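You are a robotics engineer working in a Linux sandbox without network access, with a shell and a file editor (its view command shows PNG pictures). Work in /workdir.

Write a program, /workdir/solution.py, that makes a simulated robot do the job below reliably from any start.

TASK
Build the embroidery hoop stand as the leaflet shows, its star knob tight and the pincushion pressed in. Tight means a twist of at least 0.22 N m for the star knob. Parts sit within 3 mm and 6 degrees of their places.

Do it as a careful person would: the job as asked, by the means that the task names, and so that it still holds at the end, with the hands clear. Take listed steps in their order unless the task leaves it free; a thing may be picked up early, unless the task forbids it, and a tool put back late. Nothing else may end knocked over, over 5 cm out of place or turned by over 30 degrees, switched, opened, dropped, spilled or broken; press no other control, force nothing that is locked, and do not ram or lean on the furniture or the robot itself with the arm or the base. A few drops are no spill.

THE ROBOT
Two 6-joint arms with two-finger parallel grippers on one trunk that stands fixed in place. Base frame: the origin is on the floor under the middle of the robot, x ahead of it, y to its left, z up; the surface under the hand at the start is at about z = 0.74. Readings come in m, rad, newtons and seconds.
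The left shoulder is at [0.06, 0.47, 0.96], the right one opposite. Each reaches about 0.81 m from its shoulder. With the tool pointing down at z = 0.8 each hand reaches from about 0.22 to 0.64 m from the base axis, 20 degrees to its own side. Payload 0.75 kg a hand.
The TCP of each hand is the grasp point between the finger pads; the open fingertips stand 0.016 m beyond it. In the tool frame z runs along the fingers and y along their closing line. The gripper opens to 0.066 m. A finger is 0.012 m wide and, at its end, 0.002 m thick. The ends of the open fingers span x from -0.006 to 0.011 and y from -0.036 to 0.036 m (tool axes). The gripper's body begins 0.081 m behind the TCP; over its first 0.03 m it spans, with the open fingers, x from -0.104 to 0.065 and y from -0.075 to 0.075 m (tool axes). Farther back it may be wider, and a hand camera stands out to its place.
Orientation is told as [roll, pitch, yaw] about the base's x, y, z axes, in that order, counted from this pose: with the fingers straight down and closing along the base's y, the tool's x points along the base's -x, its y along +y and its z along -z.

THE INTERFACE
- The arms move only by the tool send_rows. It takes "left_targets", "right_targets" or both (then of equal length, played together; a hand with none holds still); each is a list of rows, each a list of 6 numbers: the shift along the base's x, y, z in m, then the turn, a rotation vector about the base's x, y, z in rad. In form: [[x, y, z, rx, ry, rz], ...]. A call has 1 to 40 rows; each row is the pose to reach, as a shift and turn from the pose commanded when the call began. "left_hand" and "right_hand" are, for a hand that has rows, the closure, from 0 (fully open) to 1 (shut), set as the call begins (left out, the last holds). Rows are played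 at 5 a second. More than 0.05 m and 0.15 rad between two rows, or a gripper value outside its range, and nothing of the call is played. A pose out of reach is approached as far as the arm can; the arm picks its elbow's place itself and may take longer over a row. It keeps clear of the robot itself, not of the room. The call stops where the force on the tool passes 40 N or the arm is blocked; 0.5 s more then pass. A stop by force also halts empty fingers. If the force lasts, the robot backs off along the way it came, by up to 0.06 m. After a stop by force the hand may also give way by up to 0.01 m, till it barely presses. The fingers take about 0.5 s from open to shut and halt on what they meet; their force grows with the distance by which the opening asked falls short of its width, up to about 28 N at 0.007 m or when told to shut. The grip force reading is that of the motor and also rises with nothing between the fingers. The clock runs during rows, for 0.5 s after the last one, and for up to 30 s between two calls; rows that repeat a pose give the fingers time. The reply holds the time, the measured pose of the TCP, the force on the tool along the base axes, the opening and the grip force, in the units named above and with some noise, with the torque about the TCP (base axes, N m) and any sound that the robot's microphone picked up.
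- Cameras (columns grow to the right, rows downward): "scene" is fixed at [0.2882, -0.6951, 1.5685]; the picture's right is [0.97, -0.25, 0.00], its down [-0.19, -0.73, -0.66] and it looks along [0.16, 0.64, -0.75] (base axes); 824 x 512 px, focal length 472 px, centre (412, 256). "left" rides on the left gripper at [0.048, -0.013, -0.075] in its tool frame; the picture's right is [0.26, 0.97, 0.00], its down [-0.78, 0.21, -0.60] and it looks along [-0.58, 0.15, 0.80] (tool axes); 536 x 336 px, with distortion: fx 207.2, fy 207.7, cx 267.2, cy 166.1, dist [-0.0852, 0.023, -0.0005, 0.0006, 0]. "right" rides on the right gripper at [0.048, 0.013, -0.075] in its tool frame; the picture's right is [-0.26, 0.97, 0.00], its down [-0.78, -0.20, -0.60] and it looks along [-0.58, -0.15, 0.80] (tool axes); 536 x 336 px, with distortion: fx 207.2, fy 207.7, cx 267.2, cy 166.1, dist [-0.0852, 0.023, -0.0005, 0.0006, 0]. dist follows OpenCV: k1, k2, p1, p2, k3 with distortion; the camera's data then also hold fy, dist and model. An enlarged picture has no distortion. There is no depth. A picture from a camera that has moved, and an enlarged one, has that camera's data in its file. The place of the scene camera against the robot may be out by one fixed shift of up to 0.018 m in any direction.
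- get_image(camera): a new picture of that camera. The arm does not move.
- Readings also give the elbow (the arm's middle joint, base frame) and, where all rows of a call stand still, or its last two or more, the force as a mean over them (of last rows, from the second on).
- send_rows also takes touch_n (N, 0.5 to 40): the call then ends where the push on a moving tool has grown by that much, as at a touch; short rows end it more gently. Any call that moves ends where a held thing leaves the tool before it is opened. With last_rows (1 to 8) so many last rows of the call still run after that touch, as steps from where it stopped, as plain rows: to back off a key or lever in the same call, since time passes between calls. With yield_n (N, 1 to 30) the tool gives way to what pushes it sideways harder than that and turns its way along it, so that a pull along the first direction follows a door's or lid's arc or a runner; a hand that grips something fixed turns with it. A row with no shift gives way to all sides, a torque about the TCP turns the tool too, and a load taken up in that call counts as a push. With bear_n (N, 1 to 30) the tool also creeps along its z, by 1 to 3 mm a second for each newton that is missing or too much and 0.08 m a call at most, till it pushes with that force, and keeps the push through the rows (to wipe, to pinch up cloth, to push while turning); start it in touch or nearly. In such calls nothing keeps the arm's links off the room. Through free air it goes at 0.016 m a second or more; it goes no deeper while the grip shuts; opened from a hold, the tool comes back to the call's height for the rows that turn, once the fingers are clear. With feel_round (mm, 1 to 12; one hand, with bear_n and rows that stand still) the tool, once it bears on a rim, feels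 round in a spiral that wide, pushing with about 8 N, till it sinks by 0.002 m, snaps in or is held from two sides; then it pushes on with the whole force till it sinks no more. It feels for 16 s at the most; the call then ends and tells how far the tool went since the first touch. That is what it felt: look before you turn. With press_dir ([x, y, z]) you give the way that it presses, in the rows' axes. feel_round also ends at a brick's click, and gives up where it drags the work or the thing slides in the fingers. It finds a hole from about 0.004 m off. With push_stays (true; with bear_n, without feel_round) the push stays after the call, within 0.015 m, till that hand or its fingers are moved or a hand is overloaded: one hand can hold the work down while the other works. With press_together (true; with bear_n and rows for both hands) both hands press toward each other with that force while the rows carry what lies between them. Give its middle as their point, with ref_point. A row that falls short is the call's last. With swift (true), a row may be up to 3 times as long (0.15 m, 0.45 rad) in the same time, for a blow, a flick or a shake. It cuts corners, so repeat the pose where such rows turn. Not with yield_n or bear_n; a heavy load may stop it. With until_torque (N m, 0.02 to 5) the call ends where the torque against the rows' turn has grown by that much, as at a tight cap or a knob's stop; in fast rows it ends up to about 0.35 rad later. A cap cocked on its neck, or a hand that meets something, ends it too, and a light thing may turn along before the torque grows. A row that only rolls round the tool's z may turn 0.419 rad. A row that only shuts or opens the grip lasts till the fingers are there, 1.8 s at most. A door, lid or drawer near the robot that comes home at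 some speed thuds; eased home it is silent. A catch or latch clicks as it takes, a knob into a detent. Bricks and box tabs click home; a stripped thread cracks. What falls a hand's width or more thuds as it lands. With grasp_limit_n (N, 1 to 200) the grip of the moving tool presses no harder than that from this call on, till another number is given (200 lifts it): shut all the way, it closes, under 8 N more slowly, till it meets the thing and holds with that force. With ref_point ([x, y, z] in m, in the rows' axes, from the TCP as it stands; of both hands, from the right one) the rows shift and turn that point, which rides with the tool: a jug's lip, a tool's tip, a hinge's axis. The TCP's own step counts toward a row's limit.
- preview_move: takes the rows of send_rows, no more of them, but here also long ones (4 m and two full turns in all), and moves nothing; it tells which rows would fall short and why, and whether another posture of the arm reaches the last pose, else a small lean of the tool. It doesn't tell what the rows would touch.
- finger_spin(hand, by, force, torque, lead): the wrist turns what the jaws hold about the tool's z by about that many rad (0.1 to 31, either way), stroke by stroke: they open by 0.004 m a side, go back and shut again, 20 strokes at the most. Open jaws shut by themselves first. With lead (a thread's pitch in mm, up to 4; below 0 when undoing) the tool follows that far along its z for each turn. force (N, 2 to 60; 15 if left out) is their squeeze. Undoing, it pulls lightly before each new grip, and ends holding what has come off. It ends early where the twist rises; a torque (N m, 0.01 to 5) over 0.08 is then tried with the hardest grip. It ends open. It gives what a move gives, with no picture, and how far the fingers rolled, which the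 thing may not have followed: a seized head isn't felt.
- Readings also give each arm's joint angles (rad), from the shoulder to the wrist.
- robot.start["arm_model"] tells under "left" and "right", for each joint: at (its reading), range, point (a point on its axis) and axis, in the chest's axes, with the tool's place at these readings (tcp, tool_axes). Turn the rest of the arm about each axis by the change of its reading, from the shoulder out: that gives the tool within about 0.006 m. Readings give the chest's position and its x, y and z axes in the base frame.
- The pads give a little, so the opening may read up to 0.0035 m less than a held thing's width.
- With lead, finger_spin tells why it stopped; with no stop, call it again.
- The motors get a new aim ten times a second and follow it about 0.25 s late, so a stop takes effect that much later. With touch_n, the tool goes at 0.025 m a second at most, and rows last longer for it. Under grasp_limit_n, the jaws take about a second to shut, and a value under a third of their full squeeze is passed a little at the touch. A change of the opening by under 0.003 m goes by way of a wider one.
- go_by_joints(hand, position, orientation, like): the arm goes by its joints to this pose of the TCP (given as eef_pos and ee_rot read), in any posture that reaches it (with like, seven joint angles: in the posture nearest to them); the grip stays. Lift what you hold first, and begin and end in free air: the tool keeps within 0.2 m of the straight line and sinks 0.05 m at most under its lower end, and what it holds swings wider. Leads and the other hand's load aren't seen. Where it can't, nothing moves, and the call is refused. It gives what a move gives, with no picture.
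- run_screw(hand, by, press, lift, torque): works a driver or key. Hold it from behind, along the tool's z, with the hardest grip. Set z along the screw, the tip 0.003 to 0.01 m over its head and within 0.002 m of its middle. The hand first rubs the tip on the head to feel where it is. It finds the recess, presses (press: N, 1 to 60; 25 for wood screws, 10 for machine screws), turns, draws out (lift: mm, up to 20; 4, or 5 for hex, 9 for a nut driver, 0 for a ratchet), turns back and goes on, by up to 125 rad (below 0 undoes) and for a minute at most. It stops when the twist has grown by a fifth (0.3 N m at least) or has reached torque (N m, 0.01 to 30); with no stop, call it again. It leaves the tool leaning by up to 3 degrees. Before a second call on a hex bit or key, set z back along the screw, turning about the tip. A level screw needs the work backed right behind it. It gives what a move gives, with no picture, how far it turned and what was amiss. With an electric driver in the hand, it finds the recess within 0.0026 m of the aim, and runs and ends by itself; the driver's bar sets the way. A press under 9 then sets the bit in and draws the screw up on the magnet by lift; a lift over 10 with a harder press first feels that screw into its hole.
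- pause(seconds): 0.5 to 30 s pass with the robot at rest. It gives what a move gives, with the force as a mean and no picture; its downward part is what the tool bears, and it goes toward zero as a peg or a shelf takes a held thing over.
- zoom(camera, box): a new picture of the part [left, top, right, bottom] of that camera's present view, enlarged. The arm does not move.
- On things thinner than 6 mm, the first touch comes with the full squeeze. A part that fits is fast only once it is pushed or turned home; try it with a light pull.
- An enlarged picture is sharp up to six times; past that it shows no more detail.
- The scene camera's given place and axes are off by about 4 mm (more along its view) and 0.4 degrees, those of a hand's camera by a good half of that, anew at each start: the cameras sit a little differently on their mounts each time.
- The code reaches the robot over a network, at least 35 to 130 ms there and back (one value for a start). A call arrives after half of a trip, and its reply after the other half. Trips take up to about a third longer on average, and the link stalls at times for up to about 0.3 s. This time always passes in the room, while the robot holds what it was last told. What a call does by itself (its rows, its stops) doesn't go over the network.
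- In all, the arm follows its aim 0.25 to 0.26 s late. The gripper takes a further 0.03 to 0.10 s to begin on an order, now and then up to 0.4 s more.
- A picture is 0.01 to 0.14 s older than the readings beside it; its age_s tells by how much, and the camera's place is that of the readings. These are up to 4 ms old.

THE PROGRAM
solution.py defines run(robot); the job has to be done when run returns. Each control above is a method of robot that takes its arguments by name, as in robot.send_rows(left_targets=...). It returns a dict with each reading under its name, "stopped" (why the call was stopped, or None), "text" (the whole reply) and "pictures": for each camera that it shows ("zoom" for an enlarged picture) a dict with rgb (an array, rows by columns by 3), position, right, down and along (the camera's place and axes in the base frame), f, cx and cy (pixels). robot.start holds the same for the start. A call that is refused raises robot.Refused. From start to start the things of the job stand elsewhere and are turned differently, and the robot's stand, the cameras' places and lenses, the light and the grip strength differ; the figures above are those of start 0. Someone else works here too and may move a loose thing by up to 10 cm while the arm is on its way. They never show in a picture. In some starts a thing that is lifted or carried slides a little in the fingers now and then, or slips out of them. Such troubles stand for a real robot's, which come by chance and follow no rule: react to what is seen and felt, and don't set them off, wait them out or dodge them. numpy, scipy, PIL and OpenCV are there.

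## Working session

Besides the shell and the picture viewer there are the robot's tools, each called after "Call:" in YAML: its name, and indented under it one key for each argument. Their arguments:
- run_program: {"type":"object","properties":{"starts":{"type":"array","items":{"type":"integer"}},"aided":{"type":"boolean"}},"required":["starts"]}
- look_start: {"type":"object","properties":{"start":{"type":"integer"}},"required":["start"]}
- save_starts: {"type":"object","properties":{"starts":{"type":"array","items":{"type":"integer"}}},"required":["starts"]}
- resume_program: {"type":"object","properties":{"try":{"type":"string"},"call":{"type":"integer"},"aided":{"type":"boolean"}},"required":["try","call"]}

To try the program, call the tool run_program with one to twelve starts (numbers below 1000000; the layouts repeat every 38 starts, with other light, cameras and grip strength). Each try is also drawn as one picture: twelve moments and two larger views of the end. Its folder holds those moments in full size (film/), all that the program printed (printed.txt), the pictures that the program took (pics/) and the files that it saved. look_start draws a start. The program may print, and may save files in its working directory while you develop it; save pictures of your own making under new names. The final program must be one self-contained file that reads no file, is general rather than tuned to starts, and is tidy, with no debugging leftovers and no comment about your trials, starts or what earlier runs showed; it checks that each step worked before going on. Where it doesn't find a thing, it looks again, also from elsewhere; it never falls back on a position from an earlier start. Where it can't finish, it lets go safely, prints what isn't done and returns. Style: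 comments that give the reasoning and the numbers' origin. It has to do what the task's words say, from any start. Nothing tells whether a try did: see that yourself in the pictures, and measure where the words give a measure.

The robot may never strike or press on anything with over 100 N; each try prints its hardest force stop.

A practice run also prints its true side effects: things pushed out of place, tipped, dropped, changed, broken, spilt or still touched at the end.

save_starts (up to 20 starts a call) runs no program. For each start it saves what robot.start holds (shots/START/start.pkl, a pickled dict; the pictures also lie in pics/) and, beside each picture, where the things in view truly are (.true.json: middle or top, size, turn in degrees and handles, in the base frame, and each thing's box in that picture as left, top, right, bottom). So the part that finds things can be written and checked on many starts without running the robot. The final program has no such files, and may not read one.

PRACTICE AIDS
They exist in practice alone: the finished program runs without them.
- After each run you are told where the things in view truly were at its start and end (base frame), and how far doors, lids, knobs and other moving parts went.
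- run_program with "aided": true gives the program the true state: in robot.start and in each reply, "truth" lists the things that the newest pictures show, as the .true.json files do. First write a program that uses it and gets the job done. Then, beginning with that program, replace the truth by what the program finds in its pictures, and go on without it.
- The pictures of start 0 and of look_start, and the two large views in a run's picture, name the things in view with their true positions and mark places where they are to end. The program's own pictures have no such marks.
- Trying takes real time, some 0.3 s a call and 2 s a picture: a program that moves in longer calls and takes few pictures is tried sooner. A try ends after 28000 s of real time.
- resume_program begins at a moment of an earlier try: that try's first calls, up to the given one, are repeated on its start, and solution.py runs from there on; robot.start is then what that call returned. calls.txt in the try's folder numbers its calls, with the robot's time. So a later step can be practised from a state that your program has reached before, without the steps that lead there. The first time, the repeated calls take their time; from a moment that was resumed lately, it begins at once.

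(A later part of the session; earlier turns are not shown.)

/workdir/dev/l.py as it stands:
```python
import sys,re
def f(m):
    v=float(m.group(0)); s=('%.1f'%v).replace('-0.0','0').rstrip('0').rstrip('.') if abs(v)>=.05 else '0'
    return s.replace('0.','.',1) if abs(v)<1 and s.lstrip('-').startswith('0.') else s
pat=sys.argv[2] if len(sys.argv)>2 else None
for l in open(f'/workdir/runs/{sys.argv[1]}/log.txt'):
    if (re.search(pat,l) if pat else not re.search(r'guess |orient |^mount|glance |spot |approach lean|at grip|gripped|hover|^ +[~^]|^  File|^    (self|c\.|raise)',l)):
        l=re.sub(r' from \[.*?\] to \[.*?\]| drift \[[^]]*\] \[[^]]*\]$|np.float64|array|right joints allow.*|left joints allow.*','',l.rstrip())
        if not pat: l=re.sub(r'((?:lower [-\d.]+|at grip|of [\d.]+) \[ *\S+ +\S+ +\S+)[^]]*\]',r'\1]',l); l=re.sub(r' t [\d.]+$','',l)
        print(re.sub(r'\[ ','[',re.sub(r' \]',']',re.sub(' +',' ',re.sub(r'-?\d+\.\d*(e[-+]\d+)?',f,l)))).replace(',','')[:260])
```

```bash
cd /workdir; for s in 0 6 17 12; do echo "#### $s"; python dev/l.py 023_start$s '== tighten|twist|nip|gripped|TROUBLE|TOLD' | cut -c1-220 | awk '/== tighten.*height (1|\.[0-9]|0) /{f=1} f' | head -22; done; ls runs/023_start0; cat runs/023_start0/printed.txt | head
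```

```text
#### 0
== tighten 0 left height .7 call 420 t 891.7
 gripped 35.9 of 37 [-.1 .4 .7 .2 -.2 .3] t 913.1
 TOLD 
 twist True q6 -1064 tq -16 F [5.8 -4.6 2.4] [.5 -.6 24.4] w 35.9 t 918.1
 nip q6 -1042 tq 16 None
 nip q6 -1010 tq 8 None
 nip q6 -965 tq 10 None
 twist False q6 1872 tq 27 F [3.9 -3.6 8.1] [-.9 -.1 23.5] w 35.9 t 927.3
 twist False q6 2723 tq 52 F [-1.4 1.7 7.4] [-.8 .6 23.1] w 35.6 t 929.6
 nip q6 2737 tq 33 None
 nip q6 2761 tq 47 None
 gripped 12.3 of 14 [.5 -1 .2 -.1 -.2 .3] t 956.8
 gripped 12.1 of 14 [-.1 .8 1.5 .5 .2 -.1] t 1006.5
 gripped 12.4 of 14 [.9 .8 3 .3 -.2 .2] t 1055.5
 gripped 12.5 of 14 [.7 -.5 1.7 -.1 0 .2] t 1099.6
TROUBLE the inner hoop is not where it was t 1137.5
 gripped 6.6 of 7 [.1 .5 1.6 .1 .1 -.1] t 1223.4
 gripped 5.4 of 6.2 [.8 -.6 1.2 -.1 .1 .1] t 1266.2
#### 6
== tighten .2 left height 1 call 492 t 1018.6
 gripped 37 of 37 [.5 .1 3 0 0 0] t 1041
 twist False q6 182 tq 11 F [.7 -1 9.9] [-.2 1 26.3] w 37 t 1048
 twist False q6 2738 tq 21 F [-5.6 4.9 6.8] [.7 .7 25.7] w 37 t 1052.6
== tighten .1 left height 0 call 506 t 1057.8
 gripped 35.8 of 37 [.3 1.3 .6 0 .1 0] t 1078.4
 twist False q6 164 tq 88 F [2.3 -3.8 14.1] [-1.1 6.9 23.6] w 35.2 t 1084
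 nip q6 173 tq 48 None
 gripped 12.2 of 14 [.6 .7 1.9 .6 -.1 -.3] t 1112.1
 gripped 12.7 of 14 [-.8 1 .7 .6 0 -.3] t 1154.8
 gripped 12.4 of 14 [.8 -.5 1.3 -.1 -.7 .5] t 1200.9
 gripped 12.3 of 14 [.7 .3 1.1 0 -.2 .4] t 1252.7
 gripped 6.2 of 7 [1 -.3 .1 -.1 -.2 .2] t 1302.2
 gripped 5.3 of 6.2 [.7 0 -1 .2 -.2 .1] t 1347.2
 gripped 5.3 of 6.2 [1.4 1.8 1.4 .6 -.5 .1] t 1382
#### 17
== tighten .1 left height .9 call 368 t 756.4
 gripped 36.6 of 37 [.1 -.4 1.6 0 0 -.2] t 777
 twist False q6 126 tq 14 F [.6 -2.6 8.8] [.1 -.5 25] w 36.8 t 784.8
 twist False q6 2735 tq 24 F [-1 .2 8.1] [0 -.6 24.2] w 36.1 t 789.4
== tighten .1 left height 0 call 381 t 793.8
 gripped 36.7 of 37 [.2 -.3 2.1 -.1 .1 0] t 812.4
 twist False q6 111 tq 64 F [-.1 -.3 11.6] [.2 5.6 23.3] w 34.4 t 818.7
 nip q6 118 tq 60 None
 gripped 12.6 of 14 [.6 -.1 .6 -.1 -.2 .4] t 846.5
 gripped 12.6 of 14 [1.1 -.6 1.7 -.4 .2 .2] t 891.9
 gripped 12.3 of 14 [.5 .5 1.9 0 .3 .3] t 927.9
 gripped 12.3 of 14 [.5 -.1 2 -.3 -.1 -.2] t 973.1
 gripped 6.5 of 7 [.4 -.4 3 -.2 .2 0] t 1022.7
 gripped 5.1 of 6.2 [.8 0 1.4 -.1 0 -.2] t 1063.2
#### 12
== tighten 0 left height .8 call 390 t 766.1
 gripped 36.9 of 37 [.2 -.8 1.8 .1 0 0] t 786.8
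 twist True q6 -1820 tq -13 F [-4.3 6.1 -1.1] [-.9 -.8 25.5] w 36.9 t 790.1
 nip q6 -1796 tq 13 None
 nip q6 -1765 tq 12 None
 nip q6 -1725 tq 17 None
 twist False q6 1110 tq 18 F [2.8 -3.6 10.2] [.4 1.2 24.7] w 36.9 t 798.7
 twist False q6 2740 tq 32 F [.4 -.5 8.5] [1 -.2 24.4] w 36.9 t 801.8
 nip q6 2761 tq 25 None
 nip q6 2787 tq 26 None
 nip q6 2823 tq 32 None
== tighten 0 left height 0 call 411 t 809
 gripped 36 of 37 [-.3 .1 .9 .1 0 0] t 829.5
 TOLD 
 twist True q6 54 tq -13 F [-3 5.2 -1.7] [-5.5 3.5 19.8] w 0 t 835.5
TROUBLE the fingers have slid off the knob t 835.5
calls.txt
dump.pkl
film
film.png
log.txt
pics
printed.txt
solution.py
v001.jpg
v002.jpg
v003.jpg
v004.jpg
v005.jpg
v006.jpg
v007.jpg
v008.jpg
v009.jpg
v010.jpg
v011.jpg
v012.jpg
v013.jpg
v014.jpg
v015.jpg
v016.jpg
v017.jpg
v018.jpg
v019.jpg
v020.jpg
v021.jpg
v022.jpg
v023.jpg
v024.jpg
v025.jpg
v026.jpg
v027.jpg
v028.jpg
v029.jpg
v030.jpg
v031.jpg
v032.jpg
v033.jpg
v034.jpg
v035.jpg
v036.jpg
v037.jpg
v038.jpg
v039.jpg
v040.jpg
v041.jpg
v042.jpg
v043.jpg
v044.jpg
v045.jpg
v046.jpg
v047.jpg
v048.jpg
v049.jpg
v050.jpg
v051.jpg
v052.jpg
v053.jpg
v054.jpg
v055.jpg
v056.jpg
v057.jpg
v058.jpg
v059.jpg
v060.jpg
v061.jpg
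v062.jpg
v063.jpg
v064.jpg
v065.jpg
v066.jpg
v067.jpg
v068.jpg
v069.jpg
v070.jpg
v071.jpg
v072.jpg
v073.jpg
v074.jpg
v075.jpg
v076.jpg
v077.jpg
v078.jpg
v079.jpg
v080.jpg
v081.jpg
v082.jpg
v083.jpg
v084.jpg
v085.jpg
v086.jpg
v087.jpg
v088.jpg
v089.jpg
v090.jpg
```

```bash
cd /workdir; for s in 1 11 5 2; do echo "#### $s"; python dev/l.py 023_start$s '== tighten|twist|nip|gripped|TROUBLE|TOLD' | cut -c1-220 | awk '/== tighten.*height (1|\.[0-9]|0) /{f=1} f' | head -16; done; grep -n "SPINNING\|STROKE" src/*.py; sed -n '/def plan_spin/,/^    def /p' src/i_plan.py; grep -n -i -A8 "knob" src/c_parts.py
```

```text
#### 1
== tighten .2 right height .8 call 395 t 820.6
 gripped 36.5 of 37 [.5 .2 0 .2 -.3 .2] t 839.3
 twist False q6 15 tq 16 F [7.4 9.3 10.9] [0 .5 23.4] w 36.5 t 844.3
 twist False q6 2730 tq 37 F [1.5 1.2 8.8] [.5 .2 22.7] w 36.5 t 849.1
 nip q6 2747 tq 36 None
 nip q6 2776 tq 34 None
 nip q6 2805 tq 40 None
== tighten .2 right height 0 call 410 t 856.7
 gripped 36.9 of 37 [-.8 -.4 .8 -.1 0 -.1] t 875.4
 twist False q6 26 tq 12 F [-8.3 -9.7 7.2] [-3.8 -4.3 19.1] w 0 t 882.1
TROUBLE the fingers have slid off the knob t 882.1
 TOLD 
TROUBLE the left arm stopped: stopped in row 1 (right hand): the held thing left the tool; the commanded pose is now the measured one t 882.8
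 gripped 30.9 of 32 [-.3 .1 .8 -.2 .1 .2] t 950
== tighten .1 right height 0 call 457 t 962.9
 gripped 37 of 37 [.2 .5 1.2 -.1 0 .3] t 972.8
#### 11
== tighten 0 left height 1 call 354 t 734.6
 gripped 36.8 of 37 [.1 -.3 .9 0 .4 .3] t 753.3
 twist False q6 179 tq 22 F [-6.6 3.4 7.1] [-1.1 0 24.2] w 36.7 t 759.9
 twist False q6 2733 tq 26 F [2.5 -1.5 7.9] [0 .3 23.3] w 36.7 t 764.5
== tighten 0 left height 0 call 366 t 769.5
 gripped 35.9 of 37 [-.5 -.2 1.2 .1 .1 .1] t 788
 TOLD 
 twist True q6 -2097 tq -24 F [-7.6 6.1 .3] [-.8 -.6 25.1] w 35.9 t 790.5
 nip q6 -2077 tq 25 None
 nip q6 -2050 tq 21 None
 nip q6 -2015 tq 25 None
 twist False q6 828 tq 16 F [-7.2 9.9 8.4] [3.4 17.7 21.9] w 17.5 t 799.4
TROUBLE the fingers have slid off the knob t 799.4
v54== tighten .2 left height 0 call 400 t 836.5
 gripped 35.5 of 37 [1.1 -1 1.2 -.1 0 0] t 860.4
 TOLD 
#### 5
== tighten 0 left height .8 call 485 t 972
 gripped 36.8 of 37 [.1 -1.4 2 -.1 0 0] t 990.3
 twist False q6 79 tq 18 F [-5.1 5.8 9.6] [-1.6 1.5 25.1] w 36.8 t 995.3
 twist False q6 2736 tq 23 F [4.5 -6.4 6.9] [.9 -.4 24.4] w 36.8 t 1000
== tighten 0 left height 0 call 497 t 1004.4
 gripped 35.9 of 37 [.1 0 1.7 .7 .2 -.1] t 1024.9
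 TOLD 
 twist True q6 82 tq -2 F [4.1 -5.4 3.5] [1.9 8.2 23.3] w .2 t 1030.3
TROUBLE the fingers have slid off the knob t 1030.3
 gripped 30.8 of 32 [.2 -.5 1.4 -.3 -.1 -.1] t 1099.3
== tighten .1 left height 0 call 543 t 1106.5
 gripped 35.9 of 37 [.4 .5 .7 .1 .1 .1] t 1124.6
 TOLD 
 twist True q6 -1464 tq -10 F [5.8 -7.4 1.1] [-20 -8.7 19.6] w 0 t 1127.8
TROUBLE the fingers have slid off the knob t 1127.8
v69== tighten .1 left height 0 call 574 t 1168.7
#### 2
== tighten .3 right height .8 call 375 t 769.7
 gripped 36.7 of 37 [.6 .4 1 -.5 -.1 0] t 790.3
 twist False q6 25 tq 12 F [-2.6 -3.3 8.8] [.7 -1 23.7] w 36.4 t 797.3
 twist False q6 2729 tq 37 F [-3.7 -3.8 7] [.4 .6 22.7] w 36.3 t 802.1
 nip q6 2746 tq 35 None
 nip q6 2770 tq 31 None
 nip q6 2805 tq 33 None
== tighten .3 right height 0 call 391 t 809.3
 gripped 37.1 of 37 [.7 .1 -1 -.3 .1 .2] t 827.7
 TOLD 
 twist True q6 7 tq -10 F [-8 -7.5 -.3] [-.6 -6.4 19.4] w .3 t 833.9
TROUBLE the fingers have slid off the knob t 833.9
 gripped 31 of 32 [-.3 -.1 2.7 0 -.3 -.2] t 902.1
== tighten .1 right height 0 call 438 t 914.4
 gripped 35.8 of 37 [.5 -.1 -.4 -.1 .2 .3] t 924.9
 TOLD 
src/i_plan.py:43:SPINNING = Grip(np.array([0, 0, 8]), 0, 37, 0)
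src/i_plan.py:44:SPINNING.hold[:2, 3] = 0
src/i_plan.py:49:STROKE = 2.75  # rad each way, within the wrist's roll
src/i_plan.py:228:        tools = alike(knob, upright(knob.T[:3, 3])) @ SPINNING.hold
src/i_plan.py:230:        tool = tools[np.abs(hand.joints_for(tools)[:, 5] + STROKE).argmin()]
src/i_plan.py:231:        return Carry(hand.strain(tools).min(), hand, SPINNING, tool, tool, None)
src/k_job.py:119:            stopped = hand.twist(min(STROKE - hand.q[5], 2.85), BEARING, until_torque=0.3)
src/k_job.py:121:            if hand.width < SPINNING.width - 8 * MM:
src/k_job.py:130:            if hand.q[5] > STROKE - 0.5:
    def plan_spin(self, knob):
        """The upright grip on the knob, with the wrist wound back for a stroke."""
        tools = alike(knob, upright(knob.T[:3, 3])) @ SPINNING.hold
        hand = min(self.hands, key=lambda hand: hand.strain(tools).min())
        tool = tools[np.abs(hand.joints_for(tools)[:, 5] + STROKE).argmin()]
        return Carry(hand.strain(tools).min(), hand, SPINNING, tool, tool, None)

    def plan_hold(self, handle, motion=np.eye(4)):
47:def knob_shape():
48-    return (Shape(1.5).lathe([(0, 8), (18, 8), (18, 22), (0, 22)], "black", lobes=1.3)
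49-            .rod(18.6, 7, 8, "black").rod(9, 0, 7, "black").done())
50-
51-
52-def cushion_shape():
53-    dome = [(20.2 * np.cos(a), 28.4 + 15.3 * np.sin(a)) for a in np.arange(-12, 90, 10) * DEG]
54-    return (Shape(2, rough=0.4).rod(5.9, 0, 10, "wood", bevel=(1, 0)).rod(19.6, 10, 25.3, "wood", bevel=(2.4, 0))
55-            .lathe([(0, dome[0][1]), *dome, (0, 43.7)], "red", smooth=True).done())
--
78:    "knob": knob_shape(),
79-    "leg": leg_shape(),
80-    "inner hoop": inner_hoop_shape(),
81-    "outer hoop": outer_hoop_shape(),
82-}
83-
84-
85-def finger_shape(side, sections):
86-    """A piece of a finger, in the tool's axes, from sections (z, x from, x to, y from, y to)."""
```

```bash
cd /workdir; cat dev/e9.py; grep -n "TOLD" runs/023_start11/log.txt | cut -c1-260 | head -8;  grep -n "TOLD" runs/023_start0/log.txt | cut -c1-260 | head; for s in 0 6 17; do python dev/l.py 023_start$s 'VERDICT' | cut -c1-900; done
```

```text
LIMIT=1700
def run(robot):
    c=Builder(Spy(robot)); log(time.strftime('%T')); c.robot.limit=LIMIT
    try:
        with slot(5): c.take_stock()
        c.build(); log('BUILT')
    except (Lost,Trouble) as e: log('GAVE UP',repr(e),c.undone[:1])
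    except Exception: log('FAILED',traceback.format_exc()[-900:])
    c.robot.limit=1e9; c.stand_down()
    if not c.undone: verdict(c)
    log('END',c.robot.t,'calls',c.robot.calls,'pics',c.robot.n,'cpu %.0f'%time.process_time(),time.strftime('%T'),'mem',resource.getrusage(0).ru_maxrss//1024)
2:   TOLD left joints allow a turn about the tool's z of: [2.967, -2.967]
3:   TOLD right joints allow a turn about the tool's z of: [2.967, -2.967]
206:   TOLD left joints allow a turn about the tool's z of: [3.316, -2.618] | heard: snap
336:   TOLD left joints allow a turn about the tool's z of: [5.061, -1.047] | stopped in row 7 (left hand): the torque grew by the amount asked; the commanded pose is now the measured one
376:   TOLD left joints allow a turn about the tool's z of: [5.061, -0.873] | stopped in row 6 (left hand): the torque grew by the amount asked; the commanded pose is now the measured one
402:   TOLD left joints allow a turn about the tool's z of: [4.363, -1.745] | stopped in row 13 (left hand): the held thing left the tool; the commanded pose is now the measured one
483:   TOLD left joints allow a turn about the tool's z of: [4.887, -1.047] | stopped in row 10 (left hand): the held thing left the tool; the commanded pose is now the measured one
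2:   TOLD left joints allow a turn about the tool's z of: [2.967, -2.967]
3:   TOLD right joints allow a turn about the tool's z of: [2.967, -2.967]
223:   TOLD right joints allow a turn about the tool's z of: [0.698, -5.236] | heard: snap
276:   TOLD left joints allow a turn about the tool's z of: [2.618, -3.316] | stopped in row 7 (left hand): the held thing left the tool; the commanded pose is now the measured one
418:   TOLD left joints allow a turn about the tool's z of: [4.014, -1.92] | stopped in row 16 (left hand): the torque grew by the amount asked; the commanded pose is now the measured one
VERDICT 13 colum 0; dark 0 yaw -2 tilt 0; pale 1 yaw -3 tilt 0; washe 0; spool .4; inner 0 yaw -2 tilt 0; outer .3; leg 2.5; leg 2; leg 3.3 BAD; leg 2.5; knob 0; pincu .7
VERDICT 13 colum 1.5; dark .5; pale .5 yaw -2 tilt 0; washe 1.1; spool .7; inner 1.2; outer 1.4; leg 1.7; leg 1; leg 2; leg 1.1; knob .5; pincu .2
VERDICT 13 colum 0; dark 1 yaw -2 tilt 0; pale 0 yaw -2 tilt 0; washe 1; spool 1; inner 1 yaw -2 tilt 0; outer 1.5; leg 2.2; leg 2; leg 3; leg 2.2; knob 0; pincu 0
```

```bash
cd /workdir; for s in 0 1 2 3 5 6 11 12 13 17; do echo -n "$s: "; grep -E "twist|== tighten" runs/023_start$s/log.txt | head -26 | sed -E 's/.*== tighten.*/|/; s/ *twist (True|False) q6 (-?[0-9]+) tq (-?[0-9]+).*/\1:\2:\3/; s/False://; s/True/T/' | tr '\n' ' '; echo; done
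```

```text
0: | -28:16 2738:18 | -30:14 2744:9 | -29:12 2740:13 | -24:14 2744:16 | -30:11 2740:15 | -34:13 2745:11 | T:-1064:-16 1872:27 2723:52 
1: | 23:17 2742:15 | 23:12 2738:20 | 25:15 2735:10 | 21:16 2738:17 | 30:11 2738:13 | 20:15 2740:9 | 15:16 2730:37 | 26:12 | T:-1258:-12 | 
2: | 16:15 2738:16 | 16:13 2737:15 | 15:14 2739:15 | 21:13 2737:14 | 22:15 2737:12 | 19:15 2736:14 | 25:12 2729:37 | T:7:-10 | T:-1186:-13 | 
3: | 79:10 2745:12 | 67:12 2747:9 | 80:14 2743:13 | 67:10 2737:15 | 78:12 2744:12 | T:-1872:-10 1075:13 2745:8 | T:-2156:-9 785:12 2740:27 | 67:19 | 
5: | 78:13 2736:17 | 78:8 2740:14 | 77:12 2743:15 | 76:17 2745:11 | 74:15 2740:15 | 87:14 2742:15 | 79:18 2736:23 | T:82:-2 | T:-1464:-10 | 
6: | 193:16 2737:14 | 187:18 2737:16 | 190:20 2740:16 | 195:15 2742:12 | 185:14 2739:19 | 183:14 2739:14 | 182:11 2738:21 | 164:88 
11: | 177:14 2735:13 | 180:10 2741:15 | T:-2004:-11 918:14 2738:10 | 186:18 2742:15 | 190:20 2737:15 | 186:15 2738:11 | 179:22 2733:26 | T:-2097:-24 828:16 | 
12: | 79:10 2741:14 | 75:15 2740:16 | 73:11 2744:15 | 66:13 2741:16 | T:-1424:-12 1513:9 2740:14 | T:-1932:-13 1005:17 2738:14 | T:-1820:-13 1110:18 2740:32 | T:54:-13 
13: | 52:19 2742:18 | 47:18 2738:18 | 52:11 2737:17 | 46:17 2742:12 | 49:12 2742:14 | 56:17 2737:18 | 54:20 2731:30 | 46:26 | T:-1570:-4 | 
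17: | 120:17 2744:20 | 122:17 2741:19 | 123:14 2744:15 | 120:17 2736:16 | T:-1162:-15 1778:16 2739:18 | 120:15 2736:13 | 126:14 2735:24 | 111:64 
```

```bash
cd /workdir; cat dev/build.sh; ls dev; cat dev/devlib.py 2>/dev/null | head -120
```

```text
#!/bin/sh
# usage: build.sh [dev tail file]; lines marked "#D " are live in dev builds and dropped from the final one
cd /workdir
if [ -n "$1" ]; then cat src/*.py | sed 's/#D //' > solution.py; cat dev/devlib.py dev/$1 >> solution.py; else cat src/*.py | grep -v '#D ' > solution.py; fi
python -m py_compile solution.py && rm -rf __pycache__; date +%T
body.py
body2.py
body3.py
build.sh
cal1.py
cal2.pkl
cal2.py
cal3.py
cal4.py
cal5.py
cal6.py
cal7.py
col.pkl
common.py
det.py
devlib.py
draw.py
dry.py
dry.sh
e1.py
e10.py
e11.py
e12.py
e2.py
e3.py
e4.py
e5.py
e6.py
e7.py
e8.py
e9.py
ed.py
fake.py
l.py
lib0.py
models.py
mont.py
plot.py
replay.py
res.py
res2.py
sag.py
src_021
t.py
t2.py
t3.py
top.py
v.py
import pickle, time, traceback
np.set_printoptions(precision=2, suppress=True, linewidth=200)
LOG=open('log.txt','a')
def log(*a): print(*a,file=LOG,flush=True)
NSHOW=[0]
def show(fit,views,label):
    ims=[]
    for view in views:
        m=(255*(view.rgb/255.)**.7).astype('uint8')
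        for t in fit.traces:
            if t.view is not view: continue
            P,gap,cr=t.match(0.6); uv=view.project(P)[0]; k=max(1,int(1/max(np.median(t.share)*1.5,.1)))
            for (u,v),c in list(zip(uv,cr))[::k]: cv2.circle(m,(int((u-.5)*16),int((v-.5)*16)),10,(0,255,0) if c>.4 else (0,120,255),-1,cv2.LINE_AA,4)
        if view.camera.T[2,1]>0: m=m[::-1,::-1]
        ims.append(cv2.resize(m,(536,332)))
    if len(ims)>2: ims+=[0*ims[0]]*(len(ims)%2); m=np.vstack([np.hstack(ims[i:i+2]) for i in range(0,len(ims),2)])
    else: m=np.hstack(ims)
    NSHOW[0]+=1; cv2.imwrite('v%03d.jpg'%NSHOW[0],m[...,::-1],[cv2.IMWRITE_JPEG_QUALITY,92]); print('v%d'%NSHOW[0],end='',file=LOG)
KIND={'hoop stand base':'base','round column':'column','dark cross arm':'dark arm','pale cross arm':'pale arm','thick washer':'washer','rose cotton spool':'spool','lugged inner hoop':'inner hoop','dark outer hoop':'outer hoop','hoop leg':'leg','star knob':'knob','pincushion':'pincushion','hoop parts board':'board','leg parts board':'board'}
def true_body(t):
    T=upright([t['centre'][0],t['centre'][1],t['foot_top_z'][0]],t['yaw']*DEG)
    if t['name']=='dark outer hoop': T=T@upright([0,-5.5*MM,0],np.pi)
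    return Body(KIND[t['name']],SHAPES[KIND[t['name']]],T)
def dump(*a):
    with open('dump.pkl','ab') as f: pickle.dump(a,f)
import re
SEEN=collections.Counter()
def told(r):
    s=' | '.join(l for l in r['text'].splitlines() if not l.startswith(('left_','right_','chest','time_s'))); k=re.sub(r'[-\d.]+|left|right','',s); SEEN[k]+=1
    return s if SEEN[k]<5 else ''
TRUTH={}
class Spy:
    def __init__(s,r): s.r=r; s.n=0; s.calls=0; s.t=0; s.limit=1e9
    def __getattr__(s,k):
        if k not in ('send_rows','go_by_joints','finger_spin','pause','get_image'): return getattr(s.r,k)
        def f(**a):
            if s.t>s.limit: s.limit+=60; raise Lost('out of dev time')
            s.calls+=1; r=getattr(s.r,k)(**a); s.t=r.get('time_s',s.t); return r
        return f
    def zoom(s,**k):
        r=s.r.zoom(**k); s.n+=1; s.calls+=1; tr=[t for t in r.get('truth') or [] if t['name'] in KIND]
        for t in tr:
            if set(t)-{'name','centre','size','yaw','tilt','foot_top_z','box'} and SEEN[t['name']]<2: SEEN[t['name']]+=1; log('TRUTH',t)
        for t in tr: TRUTH[t['name'],round(t['centre'][1]/.03) if t['name']=='hoop leg' else 0]=t
        return r
def tell(c,what,hand,seat): log('     '+what,(c.offset(hand.held,seat)/spread(1,1))[:3],'F',hand.reply[hand.name+'_wrist_force'],'w %.1f'%(hand.width/MM),'t',hand.reply['time_s'])
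Cell.tell=tell
def report(c,views):
    log('brink',c.brink*1000,'views',len(views),'missing',c.missing(),'t',c.hands[1].reply['time_s'],time.strftime('%T'))
    if not TRUTH: return log('; '.join('%s %.2f %s %.0f'%(b.name,b.merit,(b.centre/MM).round(),tilt_of(b.T)/DEG) for b in c.things))
    near=lambda b,m: min([t for t in TRUTH.values() if KIND[t['name']]==b.name],key=lambda t:length((b.centre-m-t['centre'])[:2]))
    m=(c.things[0].centre-near(c.things[0],0)['centre'])*[1,1,0]
    A=np.array([b.centre for b in c.things]); B=np.array([near(b,m)['centre'] for b in c.things]); a,b=A@[1,1j,0],B@[1,1j,0]
    rot=(b[0]-b[1])/(a[0]-a[1]); e=(a-a[:2].mean())*rot/abs(rot)-(b-b[:2].mean()); E=np.c_[e.real,e.imag,(A-B)[:,2]*[x.name!='board' for x in c.things]]
    log('STOCK','; '.join('%s %.2f'%(b.name,b.merit)+' %s tilt %.0f/%d'%((e/MM).round(),tilt_of(b.T)/DEG,near(b,m)['tilt']) for b,e in zip(c.things,E) if b.merit<SURE or length(e)>3*MM or abs(tilt_of(b.T)/DEG-near(b,m)['tilt'])>2))
import fcntl,ctypes,gc,os,resource
@contextlib.contextmanager
def slot(n=3):
    while True:
        for i in range(n):
            f=open('/tmp/slot%d_%d'%(os.getuid(),i),'w')
            try: fcntl.flock(f,fcntl.LOCK_EX|fcntl.LOCK_NB)
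            except OSError: f.close(); continue
            try: yield
            finally: View.slopes.cache_clear(); gc.collect(); ctypes.CDLL('libc.so.6').malloc_trim(0); f.close()
            return
        os.system('sleep 3')
def verdict(c):
    for h in c.hands: c.unblock_scene(h,c.base.points)
    tr=c.robot.r.get_image(camera='scene').get('truth')
    if not tr: return
    tr=[t for t in tr if t['name'] in KIND]; b=[t for t in tr if KIND[t['name']]=='base'][0]; B=inverse(upright((*b['centre'][:2],0),b['yaw']*DEG)); out=[]
    want={'column':(*POST,782),'dark arm':(*POST,807),'pale arm':(*POST,807),'washer':(*POST,817),'spool':(*PIN,784),'pincushion':(*SOCKET,776),'knob':(*POST,830),'leg':(*POST,849),'inner hoop':(*POST,892),'outer hoop':(-35,-5.5,894)}
    for t in tr:
        k=KIND[t['name']]
        if k not in want: continue
        e=carry(B,t['centre'])/MM-want[k]
        if k=='leg': e=min((e-60*heading(a*np.pi/2) for a in range(4)),key=length)
        st=360/FOLDS.get(k,1e6); y=(t['yaw']-b['yaw']-{'pale arm':90,'outer hoop':180}.get(k,0)+st/2)%st-st/2
        out.append('%s %.1f%s'%(k[:5],length(e),' yaw %.0f tilt %.0f'%(y,t['tilt']) if abs(y)>1.5 or t['tilt']>1 else '')+' BAD'*int(length(e)>3 or abs(y)>5))
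    log('VERDICT',len(out),'; '.join(out))
```

```bash
cd /workdir; ls runs/023_start0/pics | tail -8; ls runs/023_start0/pics | wc -l; python dev/l.py 023_start0 '== carry (dark|pale|washer|knob|leg)|watch WIDE' | cut -c1-150 | tail -34
```

```text
676_zoom.json
676_zoom.png
679_zoom.json
679_zoom.png
680_zoom.json
680_zoom.png
687_scene.json
687_scene.png
434
v14 watch WIDE off [.1 -.8 .9 -.6 0 0] sup [.7 .9 .7 .8] slid 1.1
v16 watch WIDE off [.3 -.3 -.5 -.2 -.4 0] sup [.6 .8 .8 .8] slid 1.2
v18 watch WIDE off [-.2 5.2 80.5 -4 1.2 0] sup [.8 .8 .7 .8] slid 1.5 LOW pincushion 48/23
v22 watch WIDE off [-.8 -.1 -.1 -.3 .2 0] sup [.8 .8 .6 .8] slid .6
== carry dark arm cost .5 left tilt 10 gates call 187 t 381.8
v24 watch WIDE off [-.8 -1.2 42 .4 .7 .1] sup [.7 .8 .8 .7] slid 1.9
v28 watch WIDE off [-.5 .1 .1 -.1 .2 -.4] sup [.7 .8 .7 .7] slid .4
== carry pale arm cost 1.9 left tilt 20 gates call 215 t 433.2
v31== carry pale arm cost .7 left tilt 10 gates call 263 t 529.3
v33 watch WIDE off [1.2 -2.4 39.9 .1 0 .9] sup [.8 .8 .7 .7] slid 1
v38 watch WIDE off [-.2 0 -.1 -.2 -.5 0] sup [.8 .8 .7 .7] slid .4
== carry washer cost 1.9 right tilt 30 gates call 291 t 576.1
v40 watch WIDE off [-1.5 -1.8 30.3 0 .7 0] sup [.8 .8 .7 .7] slid .9
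v43 watch WIDE off [-.5 -.2 0 -1.1 .6 0] sup [.8 .8 .7 .7] slid .9
== carry knob cost .4 left tilt 10 gates call 316 t 621.8
v45 watch WIDE off [1.5 2.5 13.7 1 -.8 0] sup [.7 .6 .7 .8] slid .6
v48 watch WIDE off [.3 0 -.2 -.4 -1.4 0] sup [.7 .7 .8 .8] slid .3
v56 watch WIDE off [.4 0 -.8 .6 -1.3 0] sup [.7 .7 .7 .8] slid .8
== carry leg cost 2.5 right tilt 45 gates call 444 t 940.9
v58 watch WIDE off [-3.7 2.1 38.4 -.9 .3 0] sup [.7 .7 .7 .6] slid 1.3
v61 watch WIDE off [.3 .2 -1.4 -.4 0 0] sup [.7 .6 .7 .7] slid .2
== carry leg cost 1.8 right tilt 40 gates call 468 t 992.3
v63 watch WIDE off [-.4 .4 39.8 .6 .3 0] sup [.6 .7 .7 .7] slid .5
v66 watch WIDE off [-.6 -.2 .1 -.3 -.1 0] sup [.6 .7 .7 .7] slid .4
== carry leg cost .8 right tilt 20 gates call 491 t 1037.1
v68 watch WIDE off [.2 1.7 41.2 -.1 -.4 0] sup [.7 .6 .7 .8] slid .8
v71 watch WIDE off [.2 -.3 -1.4 .1 0 0] sup [.8 .6 .7 .8] slid .5
== carry leg cost .5 right tilt 20 gates call 515 t 1084.6
v73 watch WIDE off [-1 1.2 42.9 1.2 .1 0] sup [.8 .6 .7 .7] slid .6
v77 watch WIDE off [-.5 -.2 -.2 .3 .1 0] sup [.8 .6 .7 .7] slid .3
v82 watch WIDE off [-1.3 -2.3 18.9 .3 0 2.8] sup [.8 .7 .7 .7] slid 1.7
v85 watch WIDE off [-.2 .3 .3 .2 0 .6] sup [.8 .7 .7 .7] slid .3
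v87 watch WIDE off [-5 .4 24.8 -.7 -.5 -.6] sup [.7 .7 .7 .7] slid .4
v90 watch WIDE off [-.2 -.7 0 .5 -.1 .2] sup [.7 .8 .7 .7] slid .2
```

```bash
cd /workdir; cat src/i_plan.py; cat src/c_parts.py | sed -n 1,46p
```

```text
# ---------------------------------------------------------------- choosing hands, grips and places

class Grip:
    """A way to hold a part: hold is the tool's pose in the part's frame."""

    def __init__(self, at, bearing, width, tilt, cost=0.0):
        """at (mm) is where the fingers pinch and how low their tips go."""
        R = tool_pose(0, bearing * DEG, tilt * DEG)[:3, :3]
        z, x0, x1, _, _ = FINGER[0]
        lowest = min(R[2] @ (x0, 0, z), R[2] @ (x1, 0, z))
        self.hold = pose(R, (at - np.r_[R[:2] @ ((x0 + x1) / 2, 0, z - 3), lowest]) * MM)
        self.width = width * MM
        self.cost = cost + (tilt / 30) ** 2  # leaning fingers bear on less of the part


def grips(name, sites, tilts=(*range(-80, 81, 10), -55, -45, 45, 55)):
    """The grips at sites (place, bearing, width, cost) in which the open gripper clears the part itself."""
    found = [Grip(np.array(at), bearing, width, tilt, cost) for at, bearing, width, cost in sites for tilt in tilts]
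    return [grip for grip in found
            if SHAPES[name].distance(carry(grip.hold, gripper_skin(round(grip.width / MM) + 10)[:, :3])).min() > 0]


def rim_sites(radius, angles, height, width):
    return [(radius * heading(a * DEG) + height * EZ, a + side, width, 0) for a in angles for side in (90, -90)]


# Beside the notch, where an arm is whole; farther out or less deep only if need be.
ARM_SITES = [((x, 0, z), bearing, 32, (x > 30) + (z > 2)) for x in (28, 42) for z in (2, 7) for bearing in (0, 180)]
GRIPS = {name: grips(name, *how) for name, how in {
    "base": [[((*POST, 30), a, 18 if a % 180 else 12, 0) for a in range(0, 360, 90)]],
    "spool": [[((0, 0, 18), 0, 25.5, 0)]],
    "pincushion": [[((0, 0, 16), 0, 39.5, 0)]],
    "column": [[((0, 0, 16), 0, 41.6, 0)]],
    "dark arm": [ARM_SITES],
    "pale arm": [ARM_SITES],
    "washer": [[((0, 0, 1.2), 0, 27.2, 0)]],
    "knob": [[((0, 0, 8), 0, 37, 0)]],
    "leg": [[((0, 0, 45), 0, 14, 0)]],
    "inner hoop": [rim_sites(72.5, (25, 45, 65), 5, 7), range(-40, 41, 10)],
    "outer hoop": [rim_sites(79.9, range(-60, 241, 15), 6, 6.2), range(-40, 41, 10)],
}.items()}
# The one grip in which the wrist can spin the knob: upright, and on its axis.
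SPINNING = Grip(np.array([0, 0, 8]), 0, 37, 0)
SPINNING.hold[:2, 3] = 0
# How many turns about its axis leave a part as it was; the others count as round.
FOLDS = {"base": 1, "dark arm": 2, "pale arm": 2, "inner hoop": 4, "outer hoop": 1}
REGRIP_COST = 4.0  # as much as leaning the fingers by 60 degrees
ELBOW_ROOM = {"board": 8, "dark arm": 25, "pale arm": 25}  # mm beside the base; fingers get at the others with 14
STROKE = 2.75  # rad each way, within the wrist's roll
BACK_OFF = pose(at=-0.06 * EZ)  # takes one hand's fingers clear of the other's
UPRIGHT_REACH = 0.565  # from the shoulder: upper arm and forearm, less room for corrections

Carry = collections.namedtuple("Carry", "cost hand grip pick put seat")


class Seat(Body):
    """Where a part is to go (mm).

    gates are the heights above that at which it meets a tip or a rim. short is
    the height at which the fingers have to let go, and slack how high it may
    come to rest.
    """

    def __init__(self, on, at, gates=(), yaw=0.0, short=0, slack=2):
        super().__init__("seat", local=upright(np.multiply(at, MM), yaw), parent=on)
        self.gates, self.short, self.slack = np.multiply(gates, MM), short * MM, slack * MM
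        self.headroom = max(self.gates, default=0) - self.short + 10 * MM


def alike(part, T):
    """The poses that cannot be told from T."""
    n = FOLDS.get(part.name, 24)
    return np.array([T @ upright(0, 2 * np.pi * k / n) for k in range(n)])


def nearest_alike(part, T, near):
    step = 2 * np.pi / FOLDS.get(part.name, 1e6)
    M = T[:3, :3].T @ near[:3, :3]
    return T @ upright(0, step * round(np.arctan2(M[1, 0] - M[0, 1], M[0, 0] + M[1, 1]) / step))


def overturned(part):
    return part.parent is None and STEEPEST.get(part.name) == 180 and tilt_of(part.T) > 80 * DEG


def way_out(tools):
    """The direction nearest to upward in which open fingers slide off a part."""
    closing = tools[..., :3, 1]
    return unit(EZ - closing * closing[..., 2:])


def gaps(shape, poses, other):
    """The distance of the shape, at each of a stack of poses, from another body."""
    relative, small, large = inverse(other.T) @ poses, shape, other.shape
    if small.radius > large.radius:
        relative, small, large = np.linalg.inv(relative), large, small
    return large.distance(carry(relative, small.few).reshape(-1, 3)).reshape(-1, len(small.few)).min(1)


class Planner(Finder):
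    """Works out which hand takes a thing, how, and by way of which places."""

    def __init__(self, robot):
        super().__init__(robot)
        self.fumbles = []  # tool poses at which a grip has failed

    def rate(self, hand, tools, width, obstacles):
        """The cost of going to each of the tool poses with the jaws this far open, and away again."""
        out, skin = way_out(tools), gripper_skin(round(width / MM))
        cost = hand.strain(tools) + 0.5 * hand.strain(shifted(tools, 15 * MM * out)) \
            + np.where(np.abs(tools[:, 2, 1]) < 0.55, 6 * tools[:, 2, 1] ** 2, np.inf)
        for fumble in self.fumbles:  # rather try 20 degrees or 25 mm from there
            cost += 1.5 * np.exp(-(((tools - fumble) * [2, 2, 2, 40]) ** 2).sum((1, 2)))
        for lift in (0, 0.02, 0.05, 0.09):
            live = np.flatnonzero(cost < np.inf)
            if not len(live) or not obstacles:
                break
            above = hand.raised(shifted(tools[live], min(lift, 0.05) * out[live]), max(lift - 0.05, 0))
            room = self.clearance(above, skin, obstacles)
            cost[live] += np.where(room > 0, 0.5 * np.exp(-np.abs(room) / (4 * MM)), np.inf)
            if lift == 0:  # better where the jaws can also open wide
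                cost[live] += self.clearance(above, gripper_skin(round(width / MM) + 12), obstacles) < 0
        return cost

    def options(self, part, seat=None, roughly=False):
        """For each hand and grip, the cost and the best tool pose with the part on the seat, or where it is.

        Roughly, only the arms' reach is looked at.
        """
        T, headroom = (shifted(seat.T, seat.short * EZ), seat.headroom) if seat else (part.T, 0)
        kit, obstacles = GRIPS[part.name], [] if roughly else self.standing(part)
        tools = alike(part, T)[None] @ np.array([grip.hold for grip in kit])[:, None]
        flat = tools.reshape(-1, 4, 4)
        cost = np.array([self.rate(hand, flat, kit[-1].width + 10 * MM, obstacles) + 0.5 * hand.strain(shifted(flat, headroom * EZ))
                         for hand in self.hands]).reshape(2, len(kit), -1)
        if seat is None and part.parent in self.hands:
            cost[:] = np.inf
            cost[self.hands.index(part.parent), kit.index(part.parent.grip)] = 0
        return cost.min(2), tools[np.arange(len(kit)), cost.argmin(2)]

    def best_carry(self, part, source, target, seat):
        """The best hand and grip that two sets of options share."""
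        kit = GRIPS[part.name]
        cost = source[0] + target[0] + [grip.cost for grip in kit]
        h, g = np.unravel_index(cost.argmin(), cost.shape)
        return Carry(cost[h, g], self.hands[h], kit[g], source[1][h, g], target[1][h, g], seat)

    def on_table(self, P):
        """How far points lie within the part of the table that is known to be there and clear."""
        known = np.vstack([board.points for board in self.all("board")])
        x, y = P[..., 0], P[..., 1]
        return np.min([x - self.brink[0] - self.brink[1] * y, known[:, 0].max() - x,
                       y - known[:, 1].min() + 0.05, known[:, 1].max() + 0.05 - y], 0)

    def rests(self, part, avoid=()):
        """Free places where the part can be set down: a leg needs a hole, the others level ground."""
        others = self.standing(part) + list(avoid)
        if part.name == "leg":
            seats = [Seat(on, at, [TENONS["leg"]]) for on, at in self.holes]
            return [seat for seat in seats if all(length(leg.T[:3, 3] - seat.T[:3, 3]) > 10 * MM for leg in self.all("leg"))]
        places = grid(np.linspace(0.25, 0.62, 24), np.linspace(-0.55, 0.55, 68), [TABLE_Z] * (3 if part.name in FOLDS else 1))
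        yaws = np.random.default_rng(0).integers(8, size=len(places)) * 45 * DEG + yaw_of(self.all("board")[0].T)
        spots = np.array(list(map(upright, places, yaws)))
        core = carry(spots, part.shape.few * [0.75, 0.75, 0] + 10 * MM * EZ)  # the rest may overhang
        free = self.on_table(core).min(1) > 10 * MM
        for body in sorted(others, key=lambda body: body.name not in SLABS):
            upon = (body.distance(core.reshape(-1, 3)).reshape(len(spots), -1).max(1) < -5 * MM) \
                & (body.name in SLABS and body not in avoid)
            spots[upon, 2, 3] += SLABS.get(body.name, 0) * MM
            free &= upon | (gaps(part.shape, spots, body) > (ELBOW_ROOM.get(part.name, 14) + 5 if body in avoid else 14) * MM)
        return [Seat(None, T[:3, 3] / MM, yaw=yaw_of(T)) for T in spots[free]]

    def cheapest(self, rests, move_to, best):
        """The best of the moves to the rests, looking closely only at those that are roughly good."""
        for move in sorted((move_to(rest, True) for rest in rests), key=lambda move: move.cost)[:150]:
            if move.cost + 0.5 < best.cost:
                best = min(best, move_to(move.seat, False), key=lambda move: move.cost)
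        return best

    def plan(self, part, seat, regrip_cost=REGRIP_COST):
        """The first carry of the cheapest way to the seat, if need be by way of a resting place."""
        source, target = self.options(part), self.options(part, seat)
        direct = self.best_carry(part, source, target, seat)

        def by_way_of(rest, roughly):
            between = self.options(part, rest, roughly)
            first = self.best_carry(part, source, between, rest)
            return first._replace(cost=first.cost + regrip_cost + self.best_carry(part, between, target, seat).cost)

        if direct.cost <= regrip_cost + source[0].min() + target[0].min():
            return direct
        return self.cheapest(self.rests(part), by_way_of, direct)

    def plan_aside(self, part, avoid):
        """The carry to a resting place clear of the bodies to avoid, and near the middle, where both hands reach."""
        source = self.options(part)

        def aside(rest, roughly):
            move = self.best_carry(part, source, self.options(part, rest, roughly), rest)
            return move._replace(cost=move.cost + 10 * abs(rest.T[1, 3]))

        return self.cheapest(self.rests(part, avoid), aside, Carry(np.inf, *[None] * 5))

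    def plan_slide(self, base, for_spinning):
        """The base's way to where its post is within reach, and the parts that lie in that way.

        The knob can only be spun by a hand that stands upright over the post.
        Beyond that, the less either hand has to lean its fingers, the better.
        """
        moves = grid(np.arange(-0.2, 0.011, 0.01), np.arange(-0.1, 0.101, 0.005), [0], [0], [0], np.arange(-28, 29, 14) * DEG)
        post = base.T @ pose(at=np.r_[POST, 0] * MM)
        reach = np.array([length((post[:3, 3] + moves[:, :3] - hand.root)[:, :2]) for hand in self.hands])
        cost = for_spinning * 1000 * np.maximum(reach - UPRIGHT_REACH, 0).min(0) \
            + 200 * (np.maximum(reach - 0.54, 0) ** 2).sum(0) + length(moves * [10, 10, 0, 0, 0, 3]) + (length(moves) > MM)
        ways = np.array([[nudged(post, k * move) for move in moves] for k in (0.35, 0.7, 1)]) @ inverse(post) @ base.T
        cost[self.on_table(carry(ways[-1], base.shape.few)).min(1) < min(self.on_table(base.points).min() - MM, 5 * MM)] = np.inf
        crowded = {}
        for body in self.standing(base):
            wanted = min(ELBOW_ROOM.get(body.name, 14) * MM, gaps(base.shape, base.T[None], body)[0] - MM)
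            crowded[body] = np.min([gaps(base.shape, stage, body) for stage in ways], 0) < wanted
            cost[crowded[body]] += REGRIP_COST if body.name in GRIPS else np.inf
        best = cost.argmin()
        #D log('slide', moves[best], 'cost %.1f' % cost[best], 'reach', reach[:, best], [b.name for b in crowded if crowded[b][best]])
        return [Body("base", base.shape, T) for T in (base.T, *ways[:, best])], [body for body in crowded if crowded[body][best]]

    def plan_spin(self, knob):
        """The upright grip on the knob, with the wrist wound back for a stroke."""
        tools = alike(knob, upright(knob.T[:3, 3])) @ SPINNING.hold
        hand = min(self.hands, key=lambda hand: hand.strain(tools).min())
        tool = tools[np.abs(hand.joints_for(tools)[:, 5] + STROKE).argmin()]
        return Carry(hand.strain(tools).min(), hand, SPINNING, tool, tool, None)

    def plan_hold(self, handle, motion=np.eye(4)):
        """How to hold the base by its post, or by a part on it, all through a motion."""
        kit = GRIPS[handle.name]
        tools = (alike(handle, handle.T)[:, None] @ np.array([grip.hold for grip in kit])).reshape(-1, 4, 4)
        cost = np.array([self.rate(hand, tools, kit[-1].width + 10 * MM, self.standing(handle)) + hand.strain(motion @ tools)
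                         for hand in self.hands]) + np.resize([grip.cost for grip in kit], len(tools))
        h, i = np.unravel_index(cost.argmin(), cost.shape)
        return Carry(cost[h, i], self.hands[h], kit[i % len(kit)], tools[i], motion @ tools[i], None)

    def plan_turnover(self, part):
        """The carries of one hand that lifts an overturned part by its foot, and of the other that takes it by its top."""
        kit, flip = GRIPS[part.name], pose(turn(EX * np.pi), 2 * part.shape.centre[2] * EZ)
        inverted, straight = Seat(part, 0), min(kit, key=lambda grip: grip.cost)
        inverted.local = flip
        costs, picks = self.options(part, inverted)
        # The second hand takes an arm at its other end, and a round part across the first hand's jaws.
        facing = inverse(straight.hold) @ upright(0, np.pi if part.name in FOLDS else np.pi / 2) @ flip
        best = Carry(np.inf, *[None] * 5), None
        for h, (giver, taker) in enumerate((self.hands, self.hands[::-1])):
            places = grid([0.34, 0.42], [1.04, 1.12, 1.2], range(30, 121, 30), (60, 75, 90), range(0, 360, 45))
            takes = np.array([tool_pose((x, 0, z), np.sign(giver.shoulder[1]) * bearing * DEG, tilt * DEG) @ upright(0, roll * DEG)
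                              for x, z, bearing, tilt, roll in places])
            taking = taker.strain(takes) + taker.strain(takes @ BACK_OFF)
            for g in np.flatnonzero(costs[h] < np.inf):
                offers = takes @ facing @ kit[g].hold
                cost = costs[h, g] + kit[g].cost + taking + giver.strain(offers) + giver.strain(offers @ BACK_OFF)
                i = cost.argmin()
                if cost[i] < best[0].cost:
                    best = Carry(cost[i], giver, kit[g], picks[h, g], offers[i], None), Carry(0, taker, straight, takes[i], None, None)
        if best[1] is None:
            raise Lost(f"no hand gets at the overturned {part.name}")
        return best

    def hemmed_in(self, part):
        """Round parts can be taken from any side, but a cross arm may lie too close along a board."""
        return part.name.endswith("arm") and self.options(part)[0].min() > 4

    def plan_shove(self, arm):
        """The hand, the tool pose and the shift that draw a cross arm into the open, by shut fingertips in its slot."""
        shifts, others = grid(*[np.arange(-0.05, 0.051, 0.0025)] * 2, [0]), self.standing(arm)
        spots = shifted(upright((*arm.centre[:2], TABLE_Z), yaw_of(arm.T)), shifts)
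        room = np.min([gaps(arm.shape, spots, body) for body in others] + [self.on_table(spots[:, :3, 3])], 0)
        goal = spots[np.argmax(np.minimum(room, 22 * MM) - 0.1 * length(shifts))]
        depth = (8 if arm.name == "pale arm" else 2) * MM  # 5 to 6 mm into the slot
        start, end = carry(arm.T, (depth + 4 * MM) * EZ) - 4 * MM * EZ, carry(goal, depth * EZ)
        along = yaw_of(arm.T) / DEG + 90 * (arm.name == "pale arm")  # the tips only fit along the slot's long side
        pokes = [Grip(0, along + side + skew, 0, tilt, abs(skew) / 20)
                 for side in (0, 180) for skew in (-25, 0, 25) for tilt in (-30, -15, 0, 15, 30, 45)]
        holds = np.array([poke.hold for poke in pokes])
        cost = np.array([sum(self.rate(hand, shifted(holds, at), 0, others) for at in (start, end)) for hand in self.hands]) \
            + [2 * poke.cost for poke in pokes]
        if cost.min() == np.inf:
            raise Lost(f"no hand gets at the {arm.name}")
        h, i = np.unravel_index(cost.argmin(), cost.shape)
        return self.hands[h], shifted(holds[i], start), end - start


# ---------------------------------------------------------------- the kit and the gripper
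# All sizes are in mm, measured from enlarged pictures. A part's origin is the
# middle of its underside, with z up as it sits in the finished stand.

POST, PIN, SOCKET = (-35, 0), (82, 42), (82, -38)  # places on the base
LEG_CIRCLE = 60  # radius on which the four legs stand
SLABS = {"board": 16, "base": 24}  # what other things can lie on, and how high
TENONS = {"leg": 11, "pincushion": 10}  # what can stand in a hole, and how deep
HOMES = {"leg": [(x, -60) for x in (-90, -30, 30, 90)], "pincushion": [(0, 55)]}  # those holes, in the legs' board
PEGS = [(-30, -120), (90, -120)]  # spare pegs on that board


def base_shape():
    return (Shape(3).box((-115, 115), (-75, 75), (2.6, 24), "wood")  # the slab stands on low feet
            .box((-44, -26), (-6, 6), (24, 71.2), "steel")
            .box((-43, -27), (-5, 5), (71.2, 73), "steel")
            .rod(3.85, 73, 91.2, "steel", at=POST, bevel=(0, 1))
            .rod(2.7, 24, 54, "brass", at=PIN, bevel=(0, 1))
            .rod(6.5, 12, 24, None, at=SOCKET).done())


def cross_arm_shape(paint, notch, web, slot):
    shape = Shape(2.5).box((-76, 76), (-16, 16), (0, 14), paint).box((-16.45, 16.45), (-16, 16), notch, None)
    shape.box((-slot[0], slot[0]), (-slot[1], slot[1]), web, None)
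    for x in (-LEG_CIRCLE, LEG_CIRCLE):
        shape.rod(4.3, 0, 14, None, at=(x, 0))
    return shape.done()


def inner_hoop_shape():
    shape = Shape(3).rod(76, 3, 17, "wood", bore=69, bevel=(0, 1.5)).rod(80.5, 0, 3, "wood", bore=69)
    for k in (1, -1):
        shape.box((50 * k, 72 * k), (-10, 10), (0, 12), "wood").rod(4.7, 0, 12, None, at=(k * LEG_CIRCLE, 0))
        shape.box((-10, 10), (50 * k, 72 * k), (0, 12), "wood").rod(4.7, 0, 12, None, at=(0, k * LEG_CIRCLE))
    return shape.done()


def outer_hoop_shape():
    shape = Shape(3).rod(83, 0, 13.7, "dark", bore=76.8)
    for k in (1, -1):
        shape.box((5.2 * k, 10.8 * k), (-94, -81), (2.3, 11.5), "brass")
    thumb_screw = [(x, -89.7 + 4.5 * np.cos(a), 7 + 4.5 * np.sin(a))
                   for x in (-24, -14) for a in np.arange(6) * 60 * DEG]
    return shape.hull(thumb_screw, "brass").done()
```

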